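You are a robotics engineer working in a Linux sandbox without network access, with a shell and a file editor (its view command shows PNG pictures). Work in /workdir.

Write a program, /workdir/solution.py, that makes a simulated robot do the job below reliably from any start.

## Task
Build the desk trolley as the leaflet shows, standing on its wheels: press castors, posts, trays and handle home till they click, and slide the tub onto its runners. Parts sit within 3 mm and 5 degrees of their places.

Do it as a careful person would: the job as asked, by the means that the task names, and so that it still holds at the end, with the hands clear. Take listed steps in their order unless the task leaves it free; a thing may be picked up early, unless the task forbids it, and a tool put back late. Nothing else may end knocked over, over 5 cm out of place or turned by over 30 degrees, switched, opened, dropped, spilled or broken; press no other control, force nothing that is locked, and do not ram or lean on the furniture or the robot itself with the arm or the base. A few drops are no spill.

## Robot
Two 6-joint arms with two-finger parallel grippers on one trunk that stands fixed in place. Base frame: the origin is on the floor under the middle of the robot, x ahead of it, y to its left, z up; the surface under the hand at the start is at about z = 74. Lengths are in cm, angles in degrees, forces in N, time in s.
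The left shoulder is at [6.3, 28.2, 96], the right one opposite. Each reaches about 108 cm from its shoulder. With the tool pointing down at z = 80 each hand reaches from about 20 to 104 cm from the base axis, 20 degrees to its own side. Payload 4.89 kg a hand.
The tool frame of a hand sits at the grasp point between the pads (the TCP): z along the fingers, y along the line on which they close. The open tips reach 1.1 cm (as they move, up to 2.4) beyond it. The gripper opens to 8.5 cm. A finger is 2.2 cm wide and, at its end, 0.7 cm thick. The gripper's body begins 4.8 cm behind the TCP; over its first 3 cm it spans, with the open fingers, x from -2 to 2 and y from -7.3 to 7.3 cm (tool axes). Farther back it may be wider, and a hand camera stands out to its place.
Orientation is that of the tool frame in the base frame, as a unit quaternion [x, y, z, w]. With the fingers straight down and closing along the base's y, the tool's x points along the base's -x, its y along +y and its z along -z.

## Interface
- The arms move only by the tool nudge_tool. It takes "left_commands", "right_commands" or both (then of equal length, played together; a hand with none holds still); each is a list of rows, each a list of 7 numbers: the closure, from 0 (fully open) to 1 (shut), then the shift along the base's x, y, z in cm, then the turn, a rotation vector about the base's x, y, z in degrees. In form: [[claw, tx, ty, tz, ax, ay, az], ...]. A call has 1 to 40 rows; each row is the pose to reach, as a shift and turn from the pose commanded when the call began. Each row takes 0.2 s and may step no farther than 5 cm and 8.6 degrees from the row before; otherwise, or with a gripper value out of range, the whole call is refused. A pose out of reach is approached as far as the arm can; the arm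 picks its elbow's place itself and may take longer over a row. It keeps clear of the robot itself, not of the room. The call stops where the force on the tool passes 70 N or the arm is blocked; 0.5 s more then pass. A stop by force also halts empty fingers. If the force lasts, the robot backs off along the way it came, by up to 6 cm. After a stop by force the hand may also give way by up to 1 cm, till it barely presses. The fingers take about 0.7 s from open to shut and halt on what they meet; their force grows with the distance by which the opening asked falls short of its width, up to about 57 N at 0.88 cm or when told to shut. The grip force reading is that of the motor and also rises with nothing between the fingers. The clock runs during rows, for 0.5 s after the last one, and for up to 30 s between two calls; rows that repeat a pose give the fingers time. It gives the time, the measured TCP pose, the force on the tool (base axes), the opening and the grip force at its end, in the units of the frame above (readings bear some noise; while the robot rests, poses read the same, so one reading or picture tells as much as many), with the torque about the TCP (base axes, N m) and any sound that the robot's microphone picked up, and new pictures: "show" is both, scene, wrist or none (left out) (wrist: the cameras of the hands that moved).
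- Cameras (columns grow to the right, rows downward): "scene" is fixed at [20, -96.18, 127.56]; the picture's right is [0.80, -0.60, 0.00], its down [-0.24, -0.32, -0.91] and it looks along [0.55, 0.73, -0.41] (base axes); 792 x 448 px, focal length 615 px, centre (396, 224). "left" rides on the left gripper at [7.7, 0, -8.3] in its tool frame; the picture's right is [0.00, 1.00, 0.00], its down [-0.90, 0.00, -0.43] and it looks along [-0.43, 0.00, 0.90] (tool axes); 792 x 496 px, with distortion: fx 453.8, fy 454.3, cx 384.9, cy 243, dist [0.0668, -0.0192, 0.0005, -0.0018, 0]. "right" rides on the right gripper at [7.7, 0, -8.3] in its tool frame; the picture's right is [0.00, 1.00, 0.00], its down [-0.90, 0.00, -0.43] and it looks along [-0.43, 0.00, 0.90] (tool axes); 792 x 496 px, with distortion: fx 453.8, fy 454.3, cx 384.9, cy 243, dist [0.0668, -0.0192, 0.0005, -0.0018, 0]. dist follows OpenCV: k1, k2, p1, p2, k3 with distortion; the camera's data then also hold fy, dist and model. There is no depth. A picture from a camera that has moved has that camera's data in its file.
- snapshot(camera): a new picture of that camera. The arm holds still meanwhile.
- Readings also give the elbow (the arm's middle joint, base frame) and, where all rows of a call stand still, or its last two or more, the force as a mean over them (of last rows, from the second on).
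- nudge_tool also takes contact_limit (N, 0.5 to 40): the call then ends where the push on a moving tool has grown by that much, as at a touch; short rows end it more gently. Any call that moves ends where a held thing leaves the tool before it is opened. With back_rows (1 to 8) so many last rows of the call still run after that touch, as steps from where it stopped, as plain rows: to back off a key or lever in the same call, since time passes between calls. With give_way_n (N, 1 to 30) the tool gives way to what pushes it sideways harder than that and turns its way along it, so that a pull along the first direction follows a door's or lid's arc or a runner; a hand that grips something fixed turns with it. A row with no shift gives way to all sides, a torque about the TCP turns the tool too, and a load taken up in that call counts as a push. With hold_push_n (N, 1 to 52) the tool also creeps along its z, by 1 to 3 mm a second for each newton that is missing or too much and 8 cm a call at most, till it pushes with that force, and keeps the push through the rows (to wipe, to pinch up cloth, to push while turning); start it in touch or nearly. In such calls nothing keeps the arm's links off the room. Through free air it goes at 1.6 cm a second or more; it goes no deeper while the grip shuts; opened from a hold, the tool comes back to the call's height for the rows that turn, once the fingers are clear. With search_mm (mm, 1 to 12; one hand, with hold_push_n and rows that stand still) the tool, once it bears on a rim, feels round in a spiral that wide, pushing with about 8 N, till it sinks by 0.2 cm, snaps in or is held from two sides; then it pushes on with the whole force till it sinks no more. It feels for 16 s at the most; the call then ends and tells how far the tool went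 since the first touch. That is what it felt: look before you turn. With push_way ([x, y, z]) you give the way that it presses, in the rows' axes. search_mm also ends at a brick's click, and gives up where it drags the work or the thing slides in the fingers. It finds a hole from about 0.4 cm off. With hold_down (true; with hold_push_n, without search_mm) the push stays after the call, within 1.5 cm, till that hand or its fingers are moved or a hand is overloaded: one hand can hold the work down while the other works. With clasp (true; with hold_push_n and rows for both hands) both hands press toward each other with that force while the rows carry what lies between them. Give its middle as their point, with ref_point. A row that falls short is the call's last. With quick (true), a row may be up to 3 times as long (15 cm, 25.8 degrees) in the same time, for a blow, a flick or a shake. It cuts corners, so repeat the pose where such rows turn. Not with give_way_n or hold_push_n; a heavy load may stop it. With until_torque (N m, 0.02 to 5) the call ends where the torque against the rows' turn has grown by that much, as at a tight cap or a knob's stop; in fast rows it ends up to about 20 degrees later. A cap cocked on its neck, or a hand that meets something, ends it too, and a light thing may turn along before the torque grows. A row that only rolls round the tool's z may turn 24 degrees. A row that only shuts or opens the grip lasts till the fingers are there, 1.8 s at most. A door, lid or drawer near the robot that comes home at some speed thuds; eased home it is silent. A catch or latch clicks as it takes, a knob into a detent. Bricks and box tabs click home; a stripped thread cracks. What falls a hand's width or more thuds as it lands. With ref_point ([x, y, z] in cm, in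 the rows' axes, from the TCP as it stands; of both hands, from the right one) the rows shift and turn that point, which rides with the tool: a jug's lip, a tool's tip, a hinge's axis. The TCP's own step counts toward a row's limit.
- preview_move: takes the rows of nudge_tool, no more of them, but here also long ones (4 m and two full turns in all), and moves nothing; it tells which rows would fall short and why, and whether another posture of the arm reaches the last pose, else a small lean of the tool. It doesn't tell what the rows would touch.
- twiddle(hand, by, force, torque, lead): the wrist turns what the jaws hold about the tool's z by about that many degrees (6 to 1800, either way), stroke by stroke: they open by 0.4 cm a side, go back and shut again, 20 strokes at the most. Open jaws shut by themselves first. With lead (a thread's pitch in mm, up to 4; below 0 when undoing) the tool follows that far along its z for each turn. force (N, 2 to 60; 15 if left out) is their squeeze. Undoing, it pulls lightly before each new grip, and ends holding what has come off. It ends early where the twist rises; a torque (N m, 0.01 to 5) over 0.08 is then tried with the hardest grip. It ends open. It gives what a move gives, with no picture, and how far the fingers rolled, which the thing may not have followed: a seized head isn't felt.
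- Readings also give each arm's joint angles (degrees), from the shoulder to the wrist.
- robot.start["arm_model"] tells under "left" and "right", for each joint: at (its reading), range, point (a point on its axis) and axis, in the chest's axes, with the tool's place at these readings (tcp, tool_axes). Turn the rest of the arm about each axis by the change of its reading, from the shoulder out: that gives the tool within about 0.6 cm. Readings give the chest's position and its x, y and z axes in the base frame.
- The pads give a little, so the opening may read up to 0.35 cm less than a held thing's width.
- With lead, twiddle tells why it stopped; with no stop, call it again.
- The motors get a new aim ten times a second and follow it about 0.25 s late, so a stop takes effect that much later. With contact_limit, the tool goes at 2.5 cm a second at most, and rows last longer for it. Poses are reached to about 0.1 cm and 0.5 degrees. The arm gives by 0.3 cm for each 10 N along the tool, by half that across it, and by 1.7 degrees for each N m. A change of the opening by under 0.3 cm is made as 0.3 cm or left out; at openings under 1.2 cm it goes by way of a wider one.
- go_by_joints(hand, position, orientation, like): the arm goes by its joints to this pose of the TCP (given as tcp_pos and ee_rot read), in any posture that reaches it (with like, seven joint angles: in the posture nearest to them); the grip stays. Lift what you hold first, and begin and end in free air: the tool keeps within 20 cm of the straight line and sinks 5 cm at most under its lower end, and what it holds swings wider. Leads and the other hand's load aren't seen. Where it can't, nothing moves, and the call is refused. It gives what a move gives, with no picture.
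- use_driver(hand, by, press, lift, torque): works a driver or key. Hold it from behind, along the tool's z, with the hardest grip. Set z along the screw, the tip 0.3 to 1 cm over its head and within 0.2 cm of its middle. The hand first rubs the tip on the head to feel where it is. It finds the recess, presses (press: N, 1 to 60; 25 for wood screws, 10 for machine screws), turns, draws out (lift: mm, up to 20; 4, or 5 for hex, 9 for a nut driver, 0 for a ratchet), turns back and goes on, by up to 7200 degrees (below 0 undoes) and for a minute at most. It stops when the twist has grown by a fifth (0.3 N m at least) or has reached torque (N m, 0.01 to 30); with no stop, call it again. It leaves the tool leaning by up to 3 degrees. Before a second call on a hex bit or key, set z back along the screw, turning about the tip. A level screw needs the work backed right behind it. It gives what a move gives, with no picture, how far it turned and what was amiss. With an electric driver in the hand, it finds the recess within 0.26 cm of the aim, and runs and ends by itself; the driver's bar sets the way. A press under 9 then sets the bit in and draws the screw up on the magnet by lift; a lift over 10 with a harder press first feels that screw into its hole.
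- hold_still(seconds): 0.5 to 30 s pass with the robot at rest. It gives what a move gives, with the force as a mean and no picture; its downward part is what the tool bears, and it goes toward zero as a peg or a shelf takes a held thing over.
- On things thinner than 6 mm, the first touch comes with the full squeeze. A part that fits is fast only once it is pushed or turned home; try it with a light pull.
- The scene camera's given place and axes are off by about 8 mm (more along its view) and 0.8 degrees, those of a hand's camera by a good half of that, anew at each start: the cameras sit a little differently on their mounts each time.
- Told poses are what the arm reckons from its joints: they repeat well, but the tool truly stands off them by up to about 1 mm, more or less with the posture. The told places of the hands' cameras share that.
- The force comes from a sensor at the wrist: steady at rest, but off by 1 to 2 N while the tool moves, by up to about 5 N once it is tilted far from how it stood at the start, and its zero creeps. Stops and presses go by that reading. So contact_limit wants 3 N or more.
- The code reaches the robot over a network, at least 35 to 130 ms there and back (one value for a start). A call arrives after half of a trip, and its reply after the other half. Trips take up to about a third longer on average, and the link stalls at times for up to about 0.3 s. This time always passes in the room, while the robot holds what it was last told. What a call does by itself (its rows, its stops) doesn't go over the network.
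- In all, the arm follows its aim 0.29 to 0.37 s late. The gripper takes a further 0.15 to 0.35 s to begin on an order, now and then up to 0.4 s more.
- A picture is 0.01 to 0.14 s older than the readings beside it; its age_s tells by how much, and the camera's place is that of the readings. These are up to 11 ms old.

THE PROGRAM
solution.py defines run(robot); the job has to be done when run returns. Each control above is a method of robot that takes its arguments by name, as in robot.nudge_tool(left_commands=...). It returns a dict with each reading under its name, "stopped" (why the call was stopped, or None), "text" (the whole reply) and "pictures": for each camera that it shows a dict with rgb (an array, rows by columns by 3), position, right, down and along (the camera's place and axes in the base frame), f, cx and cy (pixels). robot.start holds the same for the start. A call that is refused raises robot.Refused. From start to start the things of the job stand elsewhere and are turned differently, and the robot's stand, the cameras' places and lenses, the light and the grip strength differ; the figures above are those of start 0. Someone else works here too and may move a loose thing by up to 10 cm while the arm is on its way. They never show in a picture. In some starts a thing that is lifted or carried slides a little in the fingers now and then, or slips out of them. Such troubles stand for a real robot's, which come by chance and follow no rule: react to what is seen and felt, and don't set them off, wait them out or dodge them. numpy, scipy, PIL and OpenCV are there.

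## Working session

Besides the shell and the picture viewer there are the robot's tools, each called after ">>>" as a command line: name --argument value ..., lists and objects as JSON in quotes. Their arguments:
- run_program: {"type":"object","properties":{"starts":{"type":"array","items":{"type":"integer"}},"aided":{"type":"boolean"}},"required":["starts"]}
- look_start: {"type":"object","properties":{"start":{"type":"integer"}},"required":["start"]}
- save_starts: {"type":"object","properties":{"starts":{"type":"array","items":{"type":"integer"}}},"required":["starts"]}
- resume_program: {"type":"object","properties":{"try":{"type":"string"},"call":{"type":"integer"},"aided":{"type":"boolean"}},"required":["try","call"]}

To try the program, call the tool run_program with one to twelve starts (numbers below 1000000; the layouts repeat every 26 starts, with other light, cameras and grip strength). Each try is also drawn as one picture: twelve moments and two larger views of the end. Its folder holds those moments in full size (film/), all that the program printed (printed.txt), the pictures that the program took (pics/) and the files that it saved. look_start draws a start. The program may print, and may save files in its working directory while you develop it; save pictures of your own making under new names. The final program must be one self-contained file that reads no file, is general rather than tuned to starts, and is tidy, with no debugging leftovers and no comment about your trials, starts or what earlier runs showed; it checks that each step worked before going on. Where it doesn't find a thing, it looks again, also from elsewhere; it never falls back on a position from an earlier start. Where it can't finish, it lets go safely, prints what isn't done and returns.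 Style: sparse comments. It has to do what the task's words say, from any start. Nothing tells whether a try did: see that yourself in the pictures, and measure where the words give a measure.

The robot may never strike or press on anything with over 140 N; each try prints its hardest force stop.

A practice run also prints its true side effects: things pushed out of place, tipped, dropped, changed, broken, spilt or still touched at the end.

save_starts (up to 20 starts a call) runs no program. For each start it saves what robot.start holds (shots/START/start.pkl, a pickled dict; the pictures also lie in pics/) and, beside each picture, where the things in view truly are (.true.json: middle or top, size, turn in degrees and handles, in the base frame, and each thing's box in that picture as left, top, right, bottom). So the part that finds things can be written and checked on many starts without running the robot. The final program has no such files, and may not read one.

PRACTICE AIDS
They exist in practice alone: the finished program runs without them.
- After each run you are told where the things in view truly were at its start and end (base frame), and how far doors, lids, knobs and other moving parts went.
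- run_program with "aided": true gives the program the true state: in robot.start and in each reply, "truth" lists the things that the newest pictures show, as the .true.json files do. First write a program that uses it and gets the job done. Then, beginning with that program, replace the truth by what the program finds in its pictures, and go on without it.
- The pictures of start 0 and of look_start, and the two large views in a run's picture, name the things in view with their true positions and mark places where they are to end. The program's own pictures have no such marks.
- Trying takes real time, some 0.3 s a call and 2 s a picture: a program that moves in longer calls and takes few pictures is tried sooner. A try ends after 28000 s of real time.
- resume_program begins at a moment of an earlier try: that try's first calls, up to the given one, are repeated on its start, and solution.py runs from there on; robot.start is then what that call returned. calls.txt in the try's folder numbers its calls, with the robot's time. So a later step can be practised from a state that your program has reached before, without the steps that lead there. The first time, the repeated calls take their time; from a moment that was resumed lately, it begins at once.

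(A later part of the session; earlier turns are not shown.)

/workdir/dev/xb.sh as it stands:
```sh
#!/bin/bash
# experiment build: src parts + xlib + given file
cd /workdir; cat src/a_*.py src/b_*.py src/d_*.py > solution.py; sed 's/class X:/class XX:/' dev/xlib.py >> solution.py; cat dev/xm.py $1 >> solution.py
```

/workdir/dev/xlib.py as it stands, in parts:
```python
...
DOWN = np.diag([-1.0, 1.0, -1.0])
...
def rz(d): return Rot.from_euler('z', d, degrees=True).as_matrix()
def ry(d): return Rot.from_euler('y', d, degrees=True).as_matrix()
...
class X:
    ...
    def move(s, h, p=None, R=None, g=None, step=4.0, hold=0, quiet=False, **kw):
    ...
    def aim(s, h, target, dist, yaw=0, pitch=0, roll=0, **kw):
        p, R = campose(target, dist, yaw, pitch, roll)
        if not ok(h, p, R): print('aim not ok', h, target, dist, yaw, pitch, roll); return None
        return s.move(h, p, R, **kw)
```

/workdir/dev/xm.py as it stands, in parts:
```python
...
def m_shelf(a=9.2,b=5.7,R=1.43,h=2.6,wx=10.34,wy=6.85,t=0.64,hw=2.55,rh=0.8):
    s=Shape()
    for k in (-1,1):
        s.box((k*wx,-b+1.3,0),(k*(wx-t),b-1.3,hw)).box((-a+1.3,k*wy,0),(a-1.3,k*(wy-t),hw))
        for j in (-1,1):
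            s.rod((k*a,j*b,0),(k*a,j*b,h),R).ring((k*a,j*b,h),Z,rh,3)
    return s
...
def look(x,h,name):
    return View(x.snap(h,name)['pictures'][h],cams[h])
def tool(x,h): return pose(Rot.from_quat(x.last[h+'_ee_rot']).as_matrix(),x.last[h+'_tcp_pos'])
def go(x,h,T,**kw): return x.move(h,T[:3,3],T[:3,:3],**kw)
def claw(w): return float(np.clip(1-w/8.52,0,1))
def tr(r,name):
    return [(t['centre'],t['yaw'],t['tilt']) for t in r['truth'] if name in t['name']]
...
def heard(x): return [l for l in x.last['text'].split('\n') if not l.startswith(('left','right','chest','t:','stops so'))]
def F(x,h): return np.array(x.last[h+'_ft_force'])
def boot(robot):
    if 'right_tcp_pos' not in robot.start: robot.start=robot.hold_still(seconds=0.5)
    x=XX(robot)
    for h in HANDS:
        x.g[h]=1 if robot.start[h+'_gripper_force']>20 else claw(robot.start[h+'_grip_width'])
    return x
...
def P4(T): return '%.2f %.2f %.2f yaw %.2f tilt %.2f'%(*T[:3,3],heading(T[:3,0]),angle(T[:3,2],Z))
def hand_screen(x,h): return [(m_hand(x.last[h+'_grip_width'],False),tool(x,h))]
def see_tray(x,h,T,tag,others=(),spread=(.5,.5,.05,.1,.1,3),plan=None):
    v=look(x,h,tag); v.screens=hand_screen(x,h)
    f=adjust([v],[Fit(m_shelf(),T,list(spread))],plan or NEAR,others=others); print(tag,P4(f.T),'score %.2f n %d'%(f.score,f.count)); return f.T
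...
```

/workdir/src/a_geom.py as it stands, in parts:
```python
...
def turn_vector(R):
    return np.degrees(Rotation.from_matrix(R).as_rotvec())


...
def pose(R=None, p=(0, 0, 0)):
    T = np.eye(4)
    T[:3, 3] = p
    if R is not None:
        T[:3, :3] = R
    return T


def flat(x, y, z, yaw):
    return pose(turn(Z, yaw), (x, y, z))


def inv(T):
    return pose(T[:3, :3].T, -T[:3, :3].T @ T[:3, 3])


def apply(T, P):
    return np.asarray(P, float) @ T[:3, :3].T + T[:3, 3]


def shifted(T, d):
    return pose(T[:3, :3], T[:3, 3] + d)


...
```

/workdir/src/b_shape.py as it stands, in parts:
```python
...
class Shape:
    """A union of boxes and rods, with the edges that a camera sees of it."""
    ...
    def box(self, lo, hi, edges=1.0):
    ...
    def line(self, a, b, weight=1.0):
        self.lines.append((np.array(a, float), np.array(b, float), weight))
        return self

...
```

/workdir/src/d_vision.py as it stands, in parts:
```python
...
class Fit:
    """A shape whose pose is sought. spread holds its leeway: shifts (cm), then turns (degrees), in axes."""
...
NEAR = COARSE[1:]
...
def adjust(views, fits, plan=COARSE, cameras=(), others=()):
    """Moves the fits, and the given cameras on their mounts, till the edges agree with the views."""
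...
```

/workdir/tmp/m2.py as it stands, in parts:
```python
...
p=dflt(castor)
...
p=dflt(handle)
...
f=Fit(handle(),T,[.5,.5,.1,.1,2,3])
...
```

>>> resume_program --try "026_start0" --call 443 --aided true

```text
start 0: the program ran to its end; ended at 647 s after 41 calls; force stops 0; side effects: none; picture: runs/027_start0/film.png
truly, at the start (base frame, cm): desk trolley base middle [81.5, -11.5, 75.3], turned -90.0 degrees; small hanging tub middle [68.2, -46.8, 75.8], turned -91.0 degrees; small castor middle [65.5, -22.8, 74.7], turned -5.0 degrees; small castor middle [68.9, -17.8, 74.7], turned -5.0 degrees; small castor middle [84.4, -33.4, 74.7], turned 143.0 degrees; small castor middle [63.6, -16.3, 74.7], turned -46.0 degrees; short post middle [64.3, 33.3, 79.5], turned -92.0 degrees; short post middle [64.1, 28.3, 79.5], turned -92.0 degrees; short post middle [63.9, 23.3, 79.5], turned -92.0 degrees; short post middle [63.7, 18.3, 79.5], turned -92.0 degrees; desk trolley shelf middle [92.6, 27.0, 75.3], turned -26.0 degrees; desk trolley top middle [93.9, -50.8, 75.8], turned 162.0 degrees; small push handle middle [74.6, 7.1, 78.3], turned -94.0 degrees; short post middle [69.7, 33.1, 79.5], turned -92.0 degrees; short post middle [69.5, 28.1, 79.5], turned -92.0 degrees; short post middle [69.3, 23.1, 79.5], turned -92.0 degrees
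truly, at the end (base frame, cm): desk trolley base middle [71.6, -11.6, 80.4], turned 91.0 degrees; small hanging tub middle [68.2, -46.8, 75.8], turned -91.0 degrees; small castor middle [77.1, -2.3, 78.2], turned 43.0 degrees; short post middle [77.5, -20.7, 95.5], turned -86.0 degrees; short post middle [77.5, -20.7, 85.4], turned -86.0 degrees; desk trolley shelf middle [71.6, -11.6, 90.5], turned -89.0 degrees; desk trolley top middle [71.6, -11.6, 100.1], turned -89.0 degrees; small push handle middle [71.8, -22.0, 104.5], turned -89.0 degrees; short post middle [65.7, -2.6, 95.5], turned -82.0 degrees; short post middle [66.1, -21.0, 95.5], turned -92.0 degrees; short post middle [65.7, -2.6, 85.4], turned -82.0 degrees; short post middle [66.1, -21.0, 85.4], turned -92.0 degrees; small castor hood middle [77.6, -21.4, 76.2], turned to 54.2 degrees (shut 0.0, open 360.0); small castor wheel middle [77.6, -21.6, 75.5], turned to 13.5 degrees (shut 0.0, open 360.0); small castor hood middle [65.4, -21.2, 76.2], turned to 30.9 degrees (shut 0.0, open 360.0); post block middle [66.7, 25.7, 74.9], turned -92.0 degrees
truly, parts that move: small castor hood turns from 0 (shut) to 360 (open) degrees: 77 at the start, 40.8 to 77 on the way, 40.8 at the end; small castor hood turns from 0 (shut) to 360 (open) degrees: -74.4 at the start, -74.4 to -74.4 on the way, -74.4 at the end; small castor hood turns from 0 (shut) to 360 (open) degrees: 77 at the start, 77 to 77 on the way, 77 at the end; small castor hood turns from 0 (shut) to 360 (open) degrees: 1.4 at the start, 1.4 to 1.4 on the way, 1.4 at the end; small castor hood turns from 0 (shut) to 360 (open) degrees: 3.8 at the start, 3.8 to 7.8 on the way, 7.8 at the end; small castor hood turns from 0 (shut) to 360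 (open) degrees: 72.9 at the start, 70.2 to 72.9 on the way, 70.2 at the end; small castor hood turns from 0 (shut) to 360 (open) degrees: 69.7 at the start, 69.4 to 69.7 on the way, 69.4 at the end; small castor hood turns from 0 (shut) to 360 (open) degrees: 70.3 at the start, 70.3 to 70.3 on the way, 70.3 at the end
[ 16.55  24.58  74.23  91.68 114.03 107.07]
w 1.61 [ 0.2  0.  -0.3]
0.3 [ 0.03  0.02 -0.07] [-0.2 -1.   3.6] [-0.12, 0.21, -0.18] [] [] []
0.6 [ 0.08  0.06 -0.12] [-0.4 -0.9  8. ] [-0.11, 0.05, -0.16] [] [] []
0.9 [ 0.06  0.04 -0.15] [-0.5 -0.8 15.5] [-0.13, 0.11, -0.16] [] [([71.6, -11.9, 80.4], 91.0, 0)] [([71.7, -22.3, 104.5], -89.0, 1)]
1.2 [ 0.1   0.09 -0.16] [-0.6 -0.1 21.8] [-0.2, 0.1, -0.11] [] [] []
1.5 [ 0.11  0.11 -0.17] [-1.1 -0.7 26.3] [-0.23, 0.13, -0.11] [] [([71.7, -11.8, 80.4], 91.0, 0)] [([71.8, -22.2, 104.5], -89.0, 1)]
1.8 [ 0.11  0.14 -0.17] [-1.  -0.8 32.6] [-0.29, 0.2, -0.09] [] [] []
2.1 [ 0.09  0.14 -0.18] [-0.9 -0.6 39.1] [-0.26, 0.25, -0.11] [] [([71.7, -11.7, 80.4], 91.0, 0)] [([71.8, -22.2, 104.5], -89.0, 2)]
2.4 [ 0.08  0.14 -0.18] [-0.7 -1.1 45.8] [-0.31, 0.41, -0.15] [] [] []
hd [([71.7, -11.8, 80.4], 91.0, 0)] [([77.5, -20.9, 95.5], -86.0, 0), ([77.5, -20.9, 85.4], -86.0, 0), ([65.8, -2.7, 95.5], -83.0, 0), ([66.1, -21.1, 95.5], -92.0, 0), ([65.8, -2.7, 85.4], -82.0, 0), ([66.1, -21.1, 85.4], -92.0, 0)] [([71.7, -11.8, 90.5], -89.0, 0)] [([71.7, -11.8, 100.1], -89.0, 0), ([71.9, -22.2, 104.5], -89.0, 0)]
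[ 14.32  41.1   48.26  83.22 114.28 104.64]
w 1.61 [-0.2  0.1  0. ]
0.3 [-0.01 -0.02 -0.06] [ 0.4 -0.3  5.2] [-0.2, 0.41, -0.15] [] [] []
0.6 [-0.01  0.   -0.09] [ 0.4 -0.2  9.8] [-0.23, 0.49, -0.12] [] [] []
0.9 [-0.02  0.04 -0.1 ] [ 0.6 -0.4 15.5] [-0.17, 0.57, -0.14] [] [([71.6, -11.7, 80.4], 91.0, 0)] [([71.9, -22.1, 104.5], -89.0, 1)]
1.2 [-0.02  0.08 -0.11] [ 0.3 -0.4 21.2] [-0.15, 0.59, -0.12] [] [] []
1.5 [ 0.02  0.1  -0.12] [-0.4 -0.5 27.1] [-0.13, 0.71, -0.12] [] [([71.6, -11.6, 80.4], 91.0, 0)] [([71.9, -22.1, 104.5], -89.0, 1)]
1.8 [ 0.    0.08 -0.12] [-0.2  0.5 33.6] [-0.1, 0.69, -0.14] [] [] []
2.1 [-0.02  0.09 -0.13] [ 0.7  0.4 39.7] [-0.05, 0.78, -0.18] [] [([71.6, -11.6, 80.4], 91.0, 0)] [([71.9, -22.1, 104.5], -89.0, 1)]
2.4 [-0.01  0.1  -0.14] [ 0.1  0.3 43.1] [-0.12, 0.77, -0.16] [] [] []
2.7 [ 0.    0.12 -0.14] [-0.2  0.  48.9] [-0.16, 0.8, -0.15] [] [([71.6, -11.6, 80.4], 91.0, 0)] [([71.9, -22.0, 104.5], -89.0, 1)]
hd [([71.6, -11.6, 80.4], 91.0, 0)] [([77.5, -20.7, 95.5], -86.0, 0), ([77.5, -20.7, 85.4], -86.0, 0), ([65.7, -2.6, 95.5], -82.0, 0), ([66.1, -21.0, 95.5], -92.0, 0), ([65.7, -2.6, 85.4], -82.0, 0), ([66.1, -21.0, 85.4], -92.0, 0)] [([71.6, -11.6, 90.5], -89.0, 0)] [([71.6, -11.6, 100.1], -89.0, 0), ([71.8, -22.0, 104.5], -89.0, 0)]
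```

```bash
cd /workdir
cat > dev/e17.py <<'EOF'
def run(robot):
    x=boot(robot); h='right'; o='left'
    S=flat(71.5,-11.9,99.33,-89)
    x.aim(o,[71,-12,100],28,-40,45); S=see_tray(x,o,S,'b0',spread=(.5,.5,.001,.01,.01,3))
    R=S[:3,:3]@rz(90)@ry(-10)@DOWN; K=pose(R,apply(S,(-10.02,0,1.4))-R[:,2]*1.7)
    go(x,o,shifted(K,[0,0,6]),g=claw(3)); go(x,o,K,step=2,hold=1,contact_limit=5); x.move(o,g=1,hold=5); print(x.last[o+'_grip_width'],F(x,o))
    H=S@pose(None,(9.2,0,2.7)); bar=apply(H,(2.37,0,4.71))
    R=S[:3,:3]@rz(90)@ry(-10)@DOWN; G=pose(R,bar-R[:,2]*1.0)
    go(x,h,shifted(G,[0,0,4]),g=claw(3.4)); go(x,h,G,step=2,hold=1,contact_limit=5); f0=F(x,h); g0=F(x,o); x.move(h,g=1,hold=5); print('w',x.last[h+'_grip_width'],F(x,h)-f0)
    u=S[:3,0]; k0=tool(x,o)[:3,3]; p0=tool(x,h)[:3,3]; lat=0; fz=0
    for dz in (0.3,0.6,0.9,1.2,1.5,1.8,2.1,2.4,2.7,3.0):
        lat=0.3*dz
        go(x,h,shifted(G,np.array([0,0,-dz])-u*lat),hold=1); f=F(x,h)-f0; s=heard(x)
        r=robot.snapshot(camera='scene') if dz in (.9,1.5,2.1,2.7) or s else dict(truth=[])
        print(dz,tool(x,h)[:3,3]-p0,tool(x,o)[:3,3]-k0,f,F(x,o)-g0,s,tr(r,'base'),tr(r,'handle'))
        if f[2]>45 or s: break
    go(x,h,G); x.move(h,g=claw(3.4),hold=4); go(x,h,shifted(G,[0,0,6])); x.move(o,g=claw(3),hold=4); go(x,o,shifted(K,[0,0,6])); x.move(o,[55,25,110],DOWN); r=robot.snapshot(camera='scene'); print(tr(r,'top'),tr(r,'handle'))
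EOF
dev/xb.sh dev/e17.py
```

```text
(no output)
```

>>> resume_program --try "026_start0" --call 443 --aided true

```text
start 0: the program ran to its end; ended at 637 s after 24 calls; force stops 0; side effects: none; picture: runs/028_start0/film.png
truly, at the start (base frame, cm): desk trolley base middle [81.5, -11.5, 75.3], turned -90.0 degrees; small hanging tub middle [68.2, -46.8, 75.8], turned -91.0 degrees; small castor middle [65.5, -22.8, 74.7], turned -5.0 degrees; small castor middle [68.9, -17.8, 74.7], turned -5.0 degrees; small castor middle [84.4, -33.4, 74.7], turned 143.0 degrees; small castor middle [63.6, -16.3, 74.7], turned -46.0 degrees; short post middle [64.3, 33.3, 79.5], turned -92.0 degrees; short post middle [64.1, 28.3, 79.5], turned -92.0 degrees; short post middle [63.9, 23.3, 79.5], turned -92.0 degrees; short post middle [63.7, 18.3, 79.5], turned -92.0 degrees; desk trolley shelf middle [92.6, 27.0, 75.3], turned -26.0 degrees; desk trolley top middle [93.9, -50.8, 75.8], turned 162.0 degrees; small push handle middle [74.6, 7.1, 78.3], turned -94.0 degrees; short post middle [69.7, 33.1, 79.5], turned -92.0 degrees; short post middle [69.5, 28.1, 79.5], turned -92.0 degrees; short post middle [69.3, 23.1, 79.5], turned -92.0 degrees
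truly, at the end (base frame, cm): desk trolley base middle [71.5, -11.8, 80.4], turned 91.0 degrees; small hanging tub middle [68.2, -46.8, 75.8], turned -91.0 degrees; short post middle [77.1, -2.5, 95.5], turned -82.0 degrees; short post middle [77.3, -20.9, 95.5], turned -87.0 degrees; short post middle [77.1, -2.5, 85.4], turned -77.0 degrees; short post middle [77.3, -20.9, 85.4], turned -87.0 degrees; desk trolley shelf middle [71.5, -11.8, 90.5], turned -89.0 degrees; desk trolley top middle [71.5, -11.8, 100.1], turned -89.0 degrees; small push handle middle [71.6, -22.2, 104.4], turned -89.0 degrees; short post middle [65.7, -2.6, 95.5], turned -83.0 degrees; short post middle [65.9, -21.0, 95.5], turned -93.0 degrees; short post middle [65.7, -2.6, 85.4], turned -82.0 degrees; short post middle [65.8, -21.0, 85.4], turned -93.0 degrees; post block middle [66.7, 25.7, 74.9], turned -92.0 degrees; small castor hood middle [65.1, -21.2, 76.2], turned to 36.0 degrees (shut 0.0, open 360.0); small castor hood middle [77.5, -21.6, 76.2], turned to 37.1 degrees (shut 0.0, open 360.0)
truly, parts that move: small castor hood turns from 0 (shut) to 360 (open) degrees: 42.4 at the start, 42.4 to 42.4 on the way, 42.4 at the end; small castor hood turns from 0 (shut) to 360 (open) degrees: 42.4 at the start, 42.4 to 42.4 on the way, 42.4 at the end; small castor hood turns from 0 (shut) to 360 (open) degrees: 40.8 at the start, 40.8 to 40.8 on the way, 40.8 at the end; small castor wheel turns from 0 (shut) to 360 (open) degrees: 3.6 at the start, 3.6 to 42.7 on the way, 42.6 at the end; small castor hood turns from 0 (shut) to 360 (open) degrees: -95.1 at the start, -95.1 to -95.1 on the way, -95.1 at the end; small castor hood turns from 0 (shut) to 360 (open) degrees: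 93 at the start, 93 to 93 on the way, 93 at the end; small castor hood turns from 0 (shut) to 360 (open) degrees: -98.1 at the start, -98.5 to -98.1 on the way, -98.5 at the end; small castor hood turns from 0 (shut) to 360 (open) degrees: 96.2 at the start, 95.2 to 97.6 on the way, 96.6 at the end
b0 71.39 -11.84 99.33 yaw -89.72 tilt 0.00 score 0.42 n 365
0.65 [-0.1 -0.1  0.6]
w 1.56 [-0.2  0.2  0. ]
0.3 [-0.03  0.09 -0.03] [-0.01  0.05  0.01] [-0.4 -2.1  4.6] [0.1 1.8 0.2] [] [] []
0.6 [-0.02  0.13 -0.1 ] [-0.03  0.07  0.01] [-0.6 -3.9  9. ] [ 0.2  2.7 -0.1] [] [] []
0.9 [-0.04  0.18 -0.16] [-0.04  0.1   0.01] [-1.8 -4.3 14. ] [ 0.1  3.3 -0.1] [] [([71.5, -11.6, 80.4], 91.0, 0)] [([71.6, -22.2, 104.4], -89.0, 2)]
1.2 [-0.01  0.21 -0.18] [0.01 0.15 0.02] [-1.9 -6.  18.7] [ 0.4  5.5 -0.1] [] [] []
1.5 [ 0.03  0.25 -0.2 ] [0.02 0.19 0.03] [-2.3 -7.3 24.3] [1.3 6.1 0. ] [] [([71.5, -11.5, 80.4], 91.0, 0)] [([71.7, -22.1, 104.4], -89.0, 2)]
1.8 [ 0.04  0.37 -0.28] [-0.01  0.27  0.02] [-2.  -6.7 28.2] [1.1 6.3 0.1] ['heard: snap'] [([71.5, -11.5, 80.4], 91.0, 0)] [([71.7, -22.0, 104.3], -89.0, 1)]
[([71.5, -11.8, 100.1], -89.0, 0)] [([71.6, -22.2, 104.4], -89.0, 0)]
```

```bash
cd /workdir
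cat >> dev/xm.py <<'EOF'
def m_tub(fx=6.61,fy=6.2,h=3.6,t=0.17,ox=5.75,oy=5.7,ix=5.68,iy=5.63):
    s=Shape()
    for k in (-1,1):
        s.box((k*fx,-fy,h-t),(k*ix,fy,h),0).box((-fx,k*fy,h-t),(fx,k*iy,h),0)
        s.box((k*ox,-oy+.3,0.2),(k*(ix-.1),oy-.3,h-.3),0).box((-ox+.3,k*oy,0.2),(ox-.3,k*(iy-.1),h-.3),0)
        for (x,y,z) in ((fx,fy,h),(fx,fy,h-t),(ix,iy,h)):
            s.line((k*x,-y,z),(k*x,y,z)); s.line((-x,k*y,z),(x,k*y,z))
    return s
EOF
cat > dev/e18.py <<'EOF'
def run(robot):
    x=boot(robot); h='right'; o='left'
    S=flat(71.5,-11.8,99.33,-89)
    x.move(h,[60,-35,112],DOWN)
    U=flat(68.12,-46.72,74,-90.6)
    G=pose(U[:3,:3]@rz(180)@DOWN,apply(U,(0,-5.87,3.6+0.5)))
    go(x,h,shifted(G,[0,0,10]),g=claw(3)); go(x,h,G,step=2,hold=1,contact_limit=6); f0=F(x,h); x.move(h,g=1,hold=5); print('tub',x.last[h+'_grip_width'],F(x,h)-f0)
    held=inv(tool(x,h))@U
    go(x,h,shifted(G,[0,0,10])); go(x,h,shifted(G,[-14,0,22]))
    def at(y,dz=0): return S@pose(None,(0,y,-0.375-3.6+dz))
    go(x,h,at(-16)@inv(held),hold=1)
    v=look(x,h,'u_own'); v.screens=hand_screen(x,h); f=adjust([v],[Fit(m_tub(),tool(x,h)@held,[.2,.2,.2,3,3,2],pivot=(0,-6,3.6))],NEAR); print('own',turn_vector((inv(held)@inv(tool(x,h))@f.T)[:3,:3]),apply(f.T,(0,6.2,3.6))-apply(at(-16),(0,6.2,3.6)),f.score,f.error)
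    x.aim(o,apply(S,(0,-9,-1)),28,-65,65); v=look(x,o,'u_side'); v.screens=hand_screen(x,h)+hand_screen(x,o)
    f=Fit(m_tub(),tool(x,h)@held,[.2,.2,.2,3,3,2],pivot=(0,-6,3.6)); g=Fit(m_shelf(),S,[.3,.3,.001,.01,.01,2]); adjust([v],[f,g],NEAR)
    print('other',turn_vector((inv(held)@inv(tool(x,h))@f.T)[:3,:3]),apply(f.T,(0,6.2,3.6))-apply(at(-16),(0,6.2,3.6)),f.score,f.error,P4(g.T),g.score)
    print(tr(robot.snapshot(camera='scene'),'tub'),apply(f.T,(0,0,1.8)))
    held=inv(tool(x,h))@f.T; S=g.T
    go(x,h,at(-13.5)@inv(held),hold=1); f0=F(x,h); look(x,o,'u_mouth')
    for y in (-12.5,-11.5,-9,-5.5):
        go(x,h,at(y)@inv(held),hold=1,step=1,contact_limit=5); print(y,F(x,h)-f0)
    go(x,h,at(-5.5,-0.35)@inv(held),hold=1); print(F(x,h)-f0); look(x,o,'u_half')
    x.move(h,g=claw(1.8),hold=4); x.move(h,x.p[h]+[0,0,7]); r=robot.snapshot(camera='scene'); print(tr(r,'tub'),tr(r,'top'))
    R=S[:3,:3]@rz(90)@ry(-50)@DOWN
    def tip(y): return pose(R,apply(S,(0,y-5.7,-0.75-1.6))+R[:,0]*1.1-R[:,2]*2.25)
    go(x,h,shifted(tip(-9),[0,0,8]),g=claw(3)); go(x,h,tip(-7),hold=1); f0=F(x,h); look(x,h,'u_push0')
    for y in (-5,-3,-1,0):
        go(x,h,tip(y),step=0.5,hold=1,contact_limit=6); r=robot.snapshot(camera='scene'); print(y,F(x,h)-f0,tr(r,'tub'),tr(r,'top'))
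    go(x,h,tip(-4)); look(x,h,'u_end'); look(x,o,'u_end2'); go(x,h,shifted(tip(-8),[0,0,8]))
EOF
dev/xb.sh dev/e18.py; tail -1 runs/028_start0/calls.txt
```

```text
467 636.9 s snapshot
```

>>> resume_program --try "028_start0" --call 467 --aided true

```text
start 0: the program ran to its end; ended at 687 s after 37 calls; force stops 0; side effects: none; picture: runs/029_start0/film.png
truly, at the start (base frame, cm): desk trolley base middle [81.5, -11.5, 75.3], turned -90.0 degrees; small hanging tub middle [68.2, -46.8, 75.8], turned -91.0 degrees; small castor middle [65.5, -22.8, 74.7], turned -5.0 degrees; small castor middle [68.9, -17.8, 74.7], turned -5.0 degrees; small castor middle [84.4, -33.4, 74.7], turned 143.0 degrees; small castor middle [63.6, -16.3, 74.7], turned -46.0 degrees; short post middle [64.3, 33.3, 79.5], turned -92.0 degrees; short post middle [64.1, 28.3, 79.5], turned -92.0 degrees; short post middle [63.9, 23.3, 79.5], turned -92.0 degrees; short post middle [63.7, 18.3, 79.5], turned -92.0 degrees; desk trolley shelf middle [92.6, 27.0, 75.3], turned -26.0 degrees; desk trolley top middle [93.9, -50.8, 75.8], turned 162.0 degrees; small push handle middle [74.6, 7.1, 78.3], turned -94.0 degrees; short post middle [69.7, 33.1, 79.5], turned -92.0 degrees; short post middle [69.5, 28.1, 79.5], turned -92.0 degrees; short post middle [69.3, 23.1, 79.5], turned -92.0 degrees
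truly, at the end (base frame, cm): desk trolley base middle [79.0, -4.0, 80.4], turned 139.0 degrees; small hanging tub middle [72.2, -10.5, 96.8], turned -68.0 degrees; small castor middle [82.2, -14.4, 78.2], turned -81.0 degrees; small castor middle [75.8, 6.3, 78.2], turned 91.0 degrees; short post middle [75.8, 6.3, 95.5], turned -34.0 degrees; short post middle [89.7, -5.8, 95.5], turned -38.0 degrees; short post middle [75.8, 6.3, 85.4], turned -29.0 degrees; short post middle [89.7, -5.8, 85.4], turned -38.0 degrees; desk trolley shelf middle [79.0, -4.0, 90.5], turned -41.0 degrees; desk trolley top middle [79.0, -4.0, 100.1], turned -41.0 degrees; small push handle middle [86.9, -10.9, 104.4], turned -41.0 degrees; short post middle [68.3, -2.3, 95.5], turned -35.0 degrees; short post middle [82.2, -14.4, 95.5], turned -44.0 degrees; short post middle [68.3, -2.3, 85.4], turned -34.0 degrees; short post middle [82.2, -14.4, 85.4], turned -44.0 degrees; small castor hood middle [67.6, -2.4, 76.2], turned to 2.6 degrees (shut 0.0, open 360.0)
truly, parts that move: small castor hood turns from 0 (shut) to 360 (open) degrees: 42.4 at the start, -115.2 to 42.4 on the way, 2.6 at the end; small castor hood turns from 0 (shut) to 360 (open) degrees: 36 at the start, 36 to 37.5 on the way, 37.5 at the end; small castor hood turns from 0 (shut) to 360 (open) degrees: -109 at the start, -109 to -108.7 on the way, -108.7 at the end; small castor hood turns from 0 (shut) to 360 (open) degrees: -109.2 at the start, -109.2 to -109.2 on the way, -109.2 at the end; small castor hood turns from 0 (shut) to 360 (open) degrees: 46.2 at the start, 46.2 to 46.2 on the way, 46.2 at the end; small castor wheel turns from 0 (shut) to 360 (open) degrees: 39 at the start, 32.9 to 129.4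 on the way, 129.3 at the end
tub 0.65 [0.7 0.2 3.6]
own [ 0.75 -1.22 -0.55] [-0.04 -0.15  0.52] 0.7580454862388232 [0.01 0.01 0.14 0.02 0.01 0.  ]
other [-2.65 -0.33 -0.09] [ 0.04 -0.22 -0.41] 0.802754364739651 [0.01 0.05 0.03 0.   0.   0.  ] 71.37 -11.83 99.33 yaw -88.20 tilt 0.00 0.368042769153148
[([55.5, -12.2, 97.1], -89.0, 2)] [ 55.47 -12.28  97.01]
-12.5 [-0.4  0.2 -0.1]
-11.5 [0.  0.4 0.3]
-9 [-0.4 -0.2  0.8]
-5.5 [0.1 0.2 0.4]
[0.7 0.3 1.2]
[([66.0, -11.9, 96.7], -88.0, 6)] [([74.9, -8.4, 100.1], -63.0, 0)]
-5 [ 0.1  0.1 -0.6] [([66.7, -11.8, 96.7], -85.0, 6)] [([75.3, -7.9, 100.1], -60.0, 0)]
-3 [-0.4  0.1  0. ] [([68.9, -11.1, 96.7], -77.0, 5)] [([76.9, -6.0, 100.1], -52.0, 0)]
-1 [ 0.   0.  -0.1] [([71.1, -10.7, 96.8], -71.0, 5)] [([78.3, -4.7, 100.1], -45.0, 0)]
0 [ 0.4 -0.3 -0.4] [([72.2, -10.5, 96.8], -68.0, 5)] [([79.0, -4.0, 100.1], -41.0, 0)]
```

```bash
cd /workdir && ls -la . src dev tmp | head -150
```

```text
.:
total 76
drwxr-xr-x  9 agent agent  4096 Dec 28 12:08 .
drwxr-xr-x 22 root  root   4096 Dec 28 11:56 ..
drwxr-xr-x  2 agent agent  4096 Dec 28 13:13 dev
drwxr-xr-x  2 agent agent  4096 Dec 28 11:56 pics
drwxr-xr-x 29 agent agent  4096 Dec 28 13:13 runs
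drwxr-xr-x 34 agent agent  4096 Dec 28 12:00 shots
-rw-r--r--  1 agent agent 28994 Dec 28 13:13 solution.py
drwxr-xr-x  2 agent agent  4096 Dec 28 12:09 src
drwxr-xr-x  3 agent agent  4096 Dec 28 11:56 start0
drwxr-xr-x  2 agent agent  4096 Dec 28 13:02 tmp

dev:
total 104
drwxr-xr-x 2 agent agent 4096 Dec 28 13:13 .
drwxr-xr-x 9 agent agent 4096 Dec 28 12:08 ..
-rw-r--r-- 1 agent agent 2202 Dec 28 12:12 e1.py
-rw-r--r-- 1 agent agent 1281 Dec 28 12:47 e10.py
-rw-r--r-- 1 agent agent  501 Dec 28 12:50 e11.py
-rw-r--r-- 1 agent agent  489 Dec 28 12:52 e11b.py
-rw-r--r-- 1 agent agent 2215 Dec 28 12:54 e12.py
-rw-r--r-- 1 agent agent  792 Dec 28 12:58 e13.py
-rw-r--r-- 1 agent agent 1503 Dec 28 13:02 e14.py
-rw-r--r-- 1 agent agent 1797 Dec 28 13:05 e15.py
-rw-r--r-- 1 agent agent 1075 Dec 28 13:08 e16.py
-rw-r--r-- 1 agent agent 1370 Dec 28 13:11 e17.py
-rw-r--r-- 1 agent agent 2206 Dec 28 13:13 e18.py
-rw-r--r-- 1 agent agent 1428 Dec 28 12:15 e2.py
-rw-r--r-- 1 agent agent 1420 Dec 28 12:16 e3.py
-rw-r--r-- 1 agent agent 2110 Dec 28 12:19 e4.py
-rw-r--r-- 1 agent agent  547 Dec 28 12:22 e5.py
-rw-r--r-- 1 agent agent 1960 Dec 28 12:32 e6.py
-rw-r--r-- 1 agent agent 1344 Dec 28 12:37 e7.py
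-rw-r--r-- 1 agent agent 1594 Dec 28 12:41 e8.py
-rw-r--r-- 1 agent agent  692 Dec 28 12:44 e9.py
-rwxr-xr-x 1 agent agent  215 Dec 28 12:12 xb.sh
-rw-r--r-- 1 agent agent 4964 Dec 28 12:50 xlib.py
-rw-r--r-- 1 agent agent 5063 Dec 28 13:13 xm.py

src:
total 32
drwxr-xr-x 2 agent agent 4096 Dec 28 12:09 .
drwxr-xr-x 9 agent agent 4096 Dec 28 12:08 ..
-rw-r--r-- 1 agent agent 2093 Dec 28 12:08 a_geom.py
-rw-r--r-- 1 agent agent 4684 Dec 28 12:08 b_shape.py
-rw-r--r-- 1 agent agent 9983 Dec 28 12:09 d_vision.py

tmp:
total 17256
drwxr-xr-x 2 agent agent    4096 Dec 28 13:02 .
drwxr-xr-x 9 agent agent    4096 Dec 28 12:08 ..
-rw-r--r-- 1 agent agent 2610844 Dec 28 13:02 a.png
-rw-r--r-- 1 agent agent 3201321 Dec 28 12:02 b.png
-rw-r--r-- 1 agent agent     457 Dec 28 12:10 cal0.pkl
-rw-r--r-- 1 agent agent     611 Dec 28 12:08 cal0.py
-rw-r--r-- 1 agent agent    2069 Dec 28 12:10 cal1.py
-rw-r--r-- 1 agent agent     766 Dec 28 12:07 chroma.py
-rw-r--r-- 1 agent agent    2344 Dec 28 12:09 dv.py
-rw-r--r-- 1 agent agent 1416714 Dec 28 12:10 left.png
-rw-r--r-- 1 agent agent 3057350 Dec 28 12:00 m0.png
-rw-r--r-- 1 agent agent    1461 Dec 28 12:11 m1.py
-rw-r--r-- 1 agent agent 2979682 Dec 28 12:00 m18.png
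-rw-r--r-- 1 agent agent    2040 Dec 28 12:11 m2.py
-rw-r--r-- 1 agent agent     848 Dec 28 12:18 m3.py
-rw-r--r-- 1 agent agent    2172 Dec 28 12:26 m4.py
-rw-r--r-- 1 agent agent    1295 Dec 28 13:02 m5.py
-rw-r--r-- 1 agent agent 3112799 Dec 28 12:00 m9.png
-rw-r--r-- 1 agent agent     621 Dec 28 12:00 mont.py
-rw-r--r-- 1 agent agent 1213118 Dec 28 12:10 right.png
-rw-r--r-- 1 agent agent     965 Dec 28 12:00 truth.py
-rw-r--r-- 1 agent agent    1546 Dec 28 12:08 v0.py
-rw-r--r-- 1 agent agent     568 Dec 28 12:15 v1.py
```

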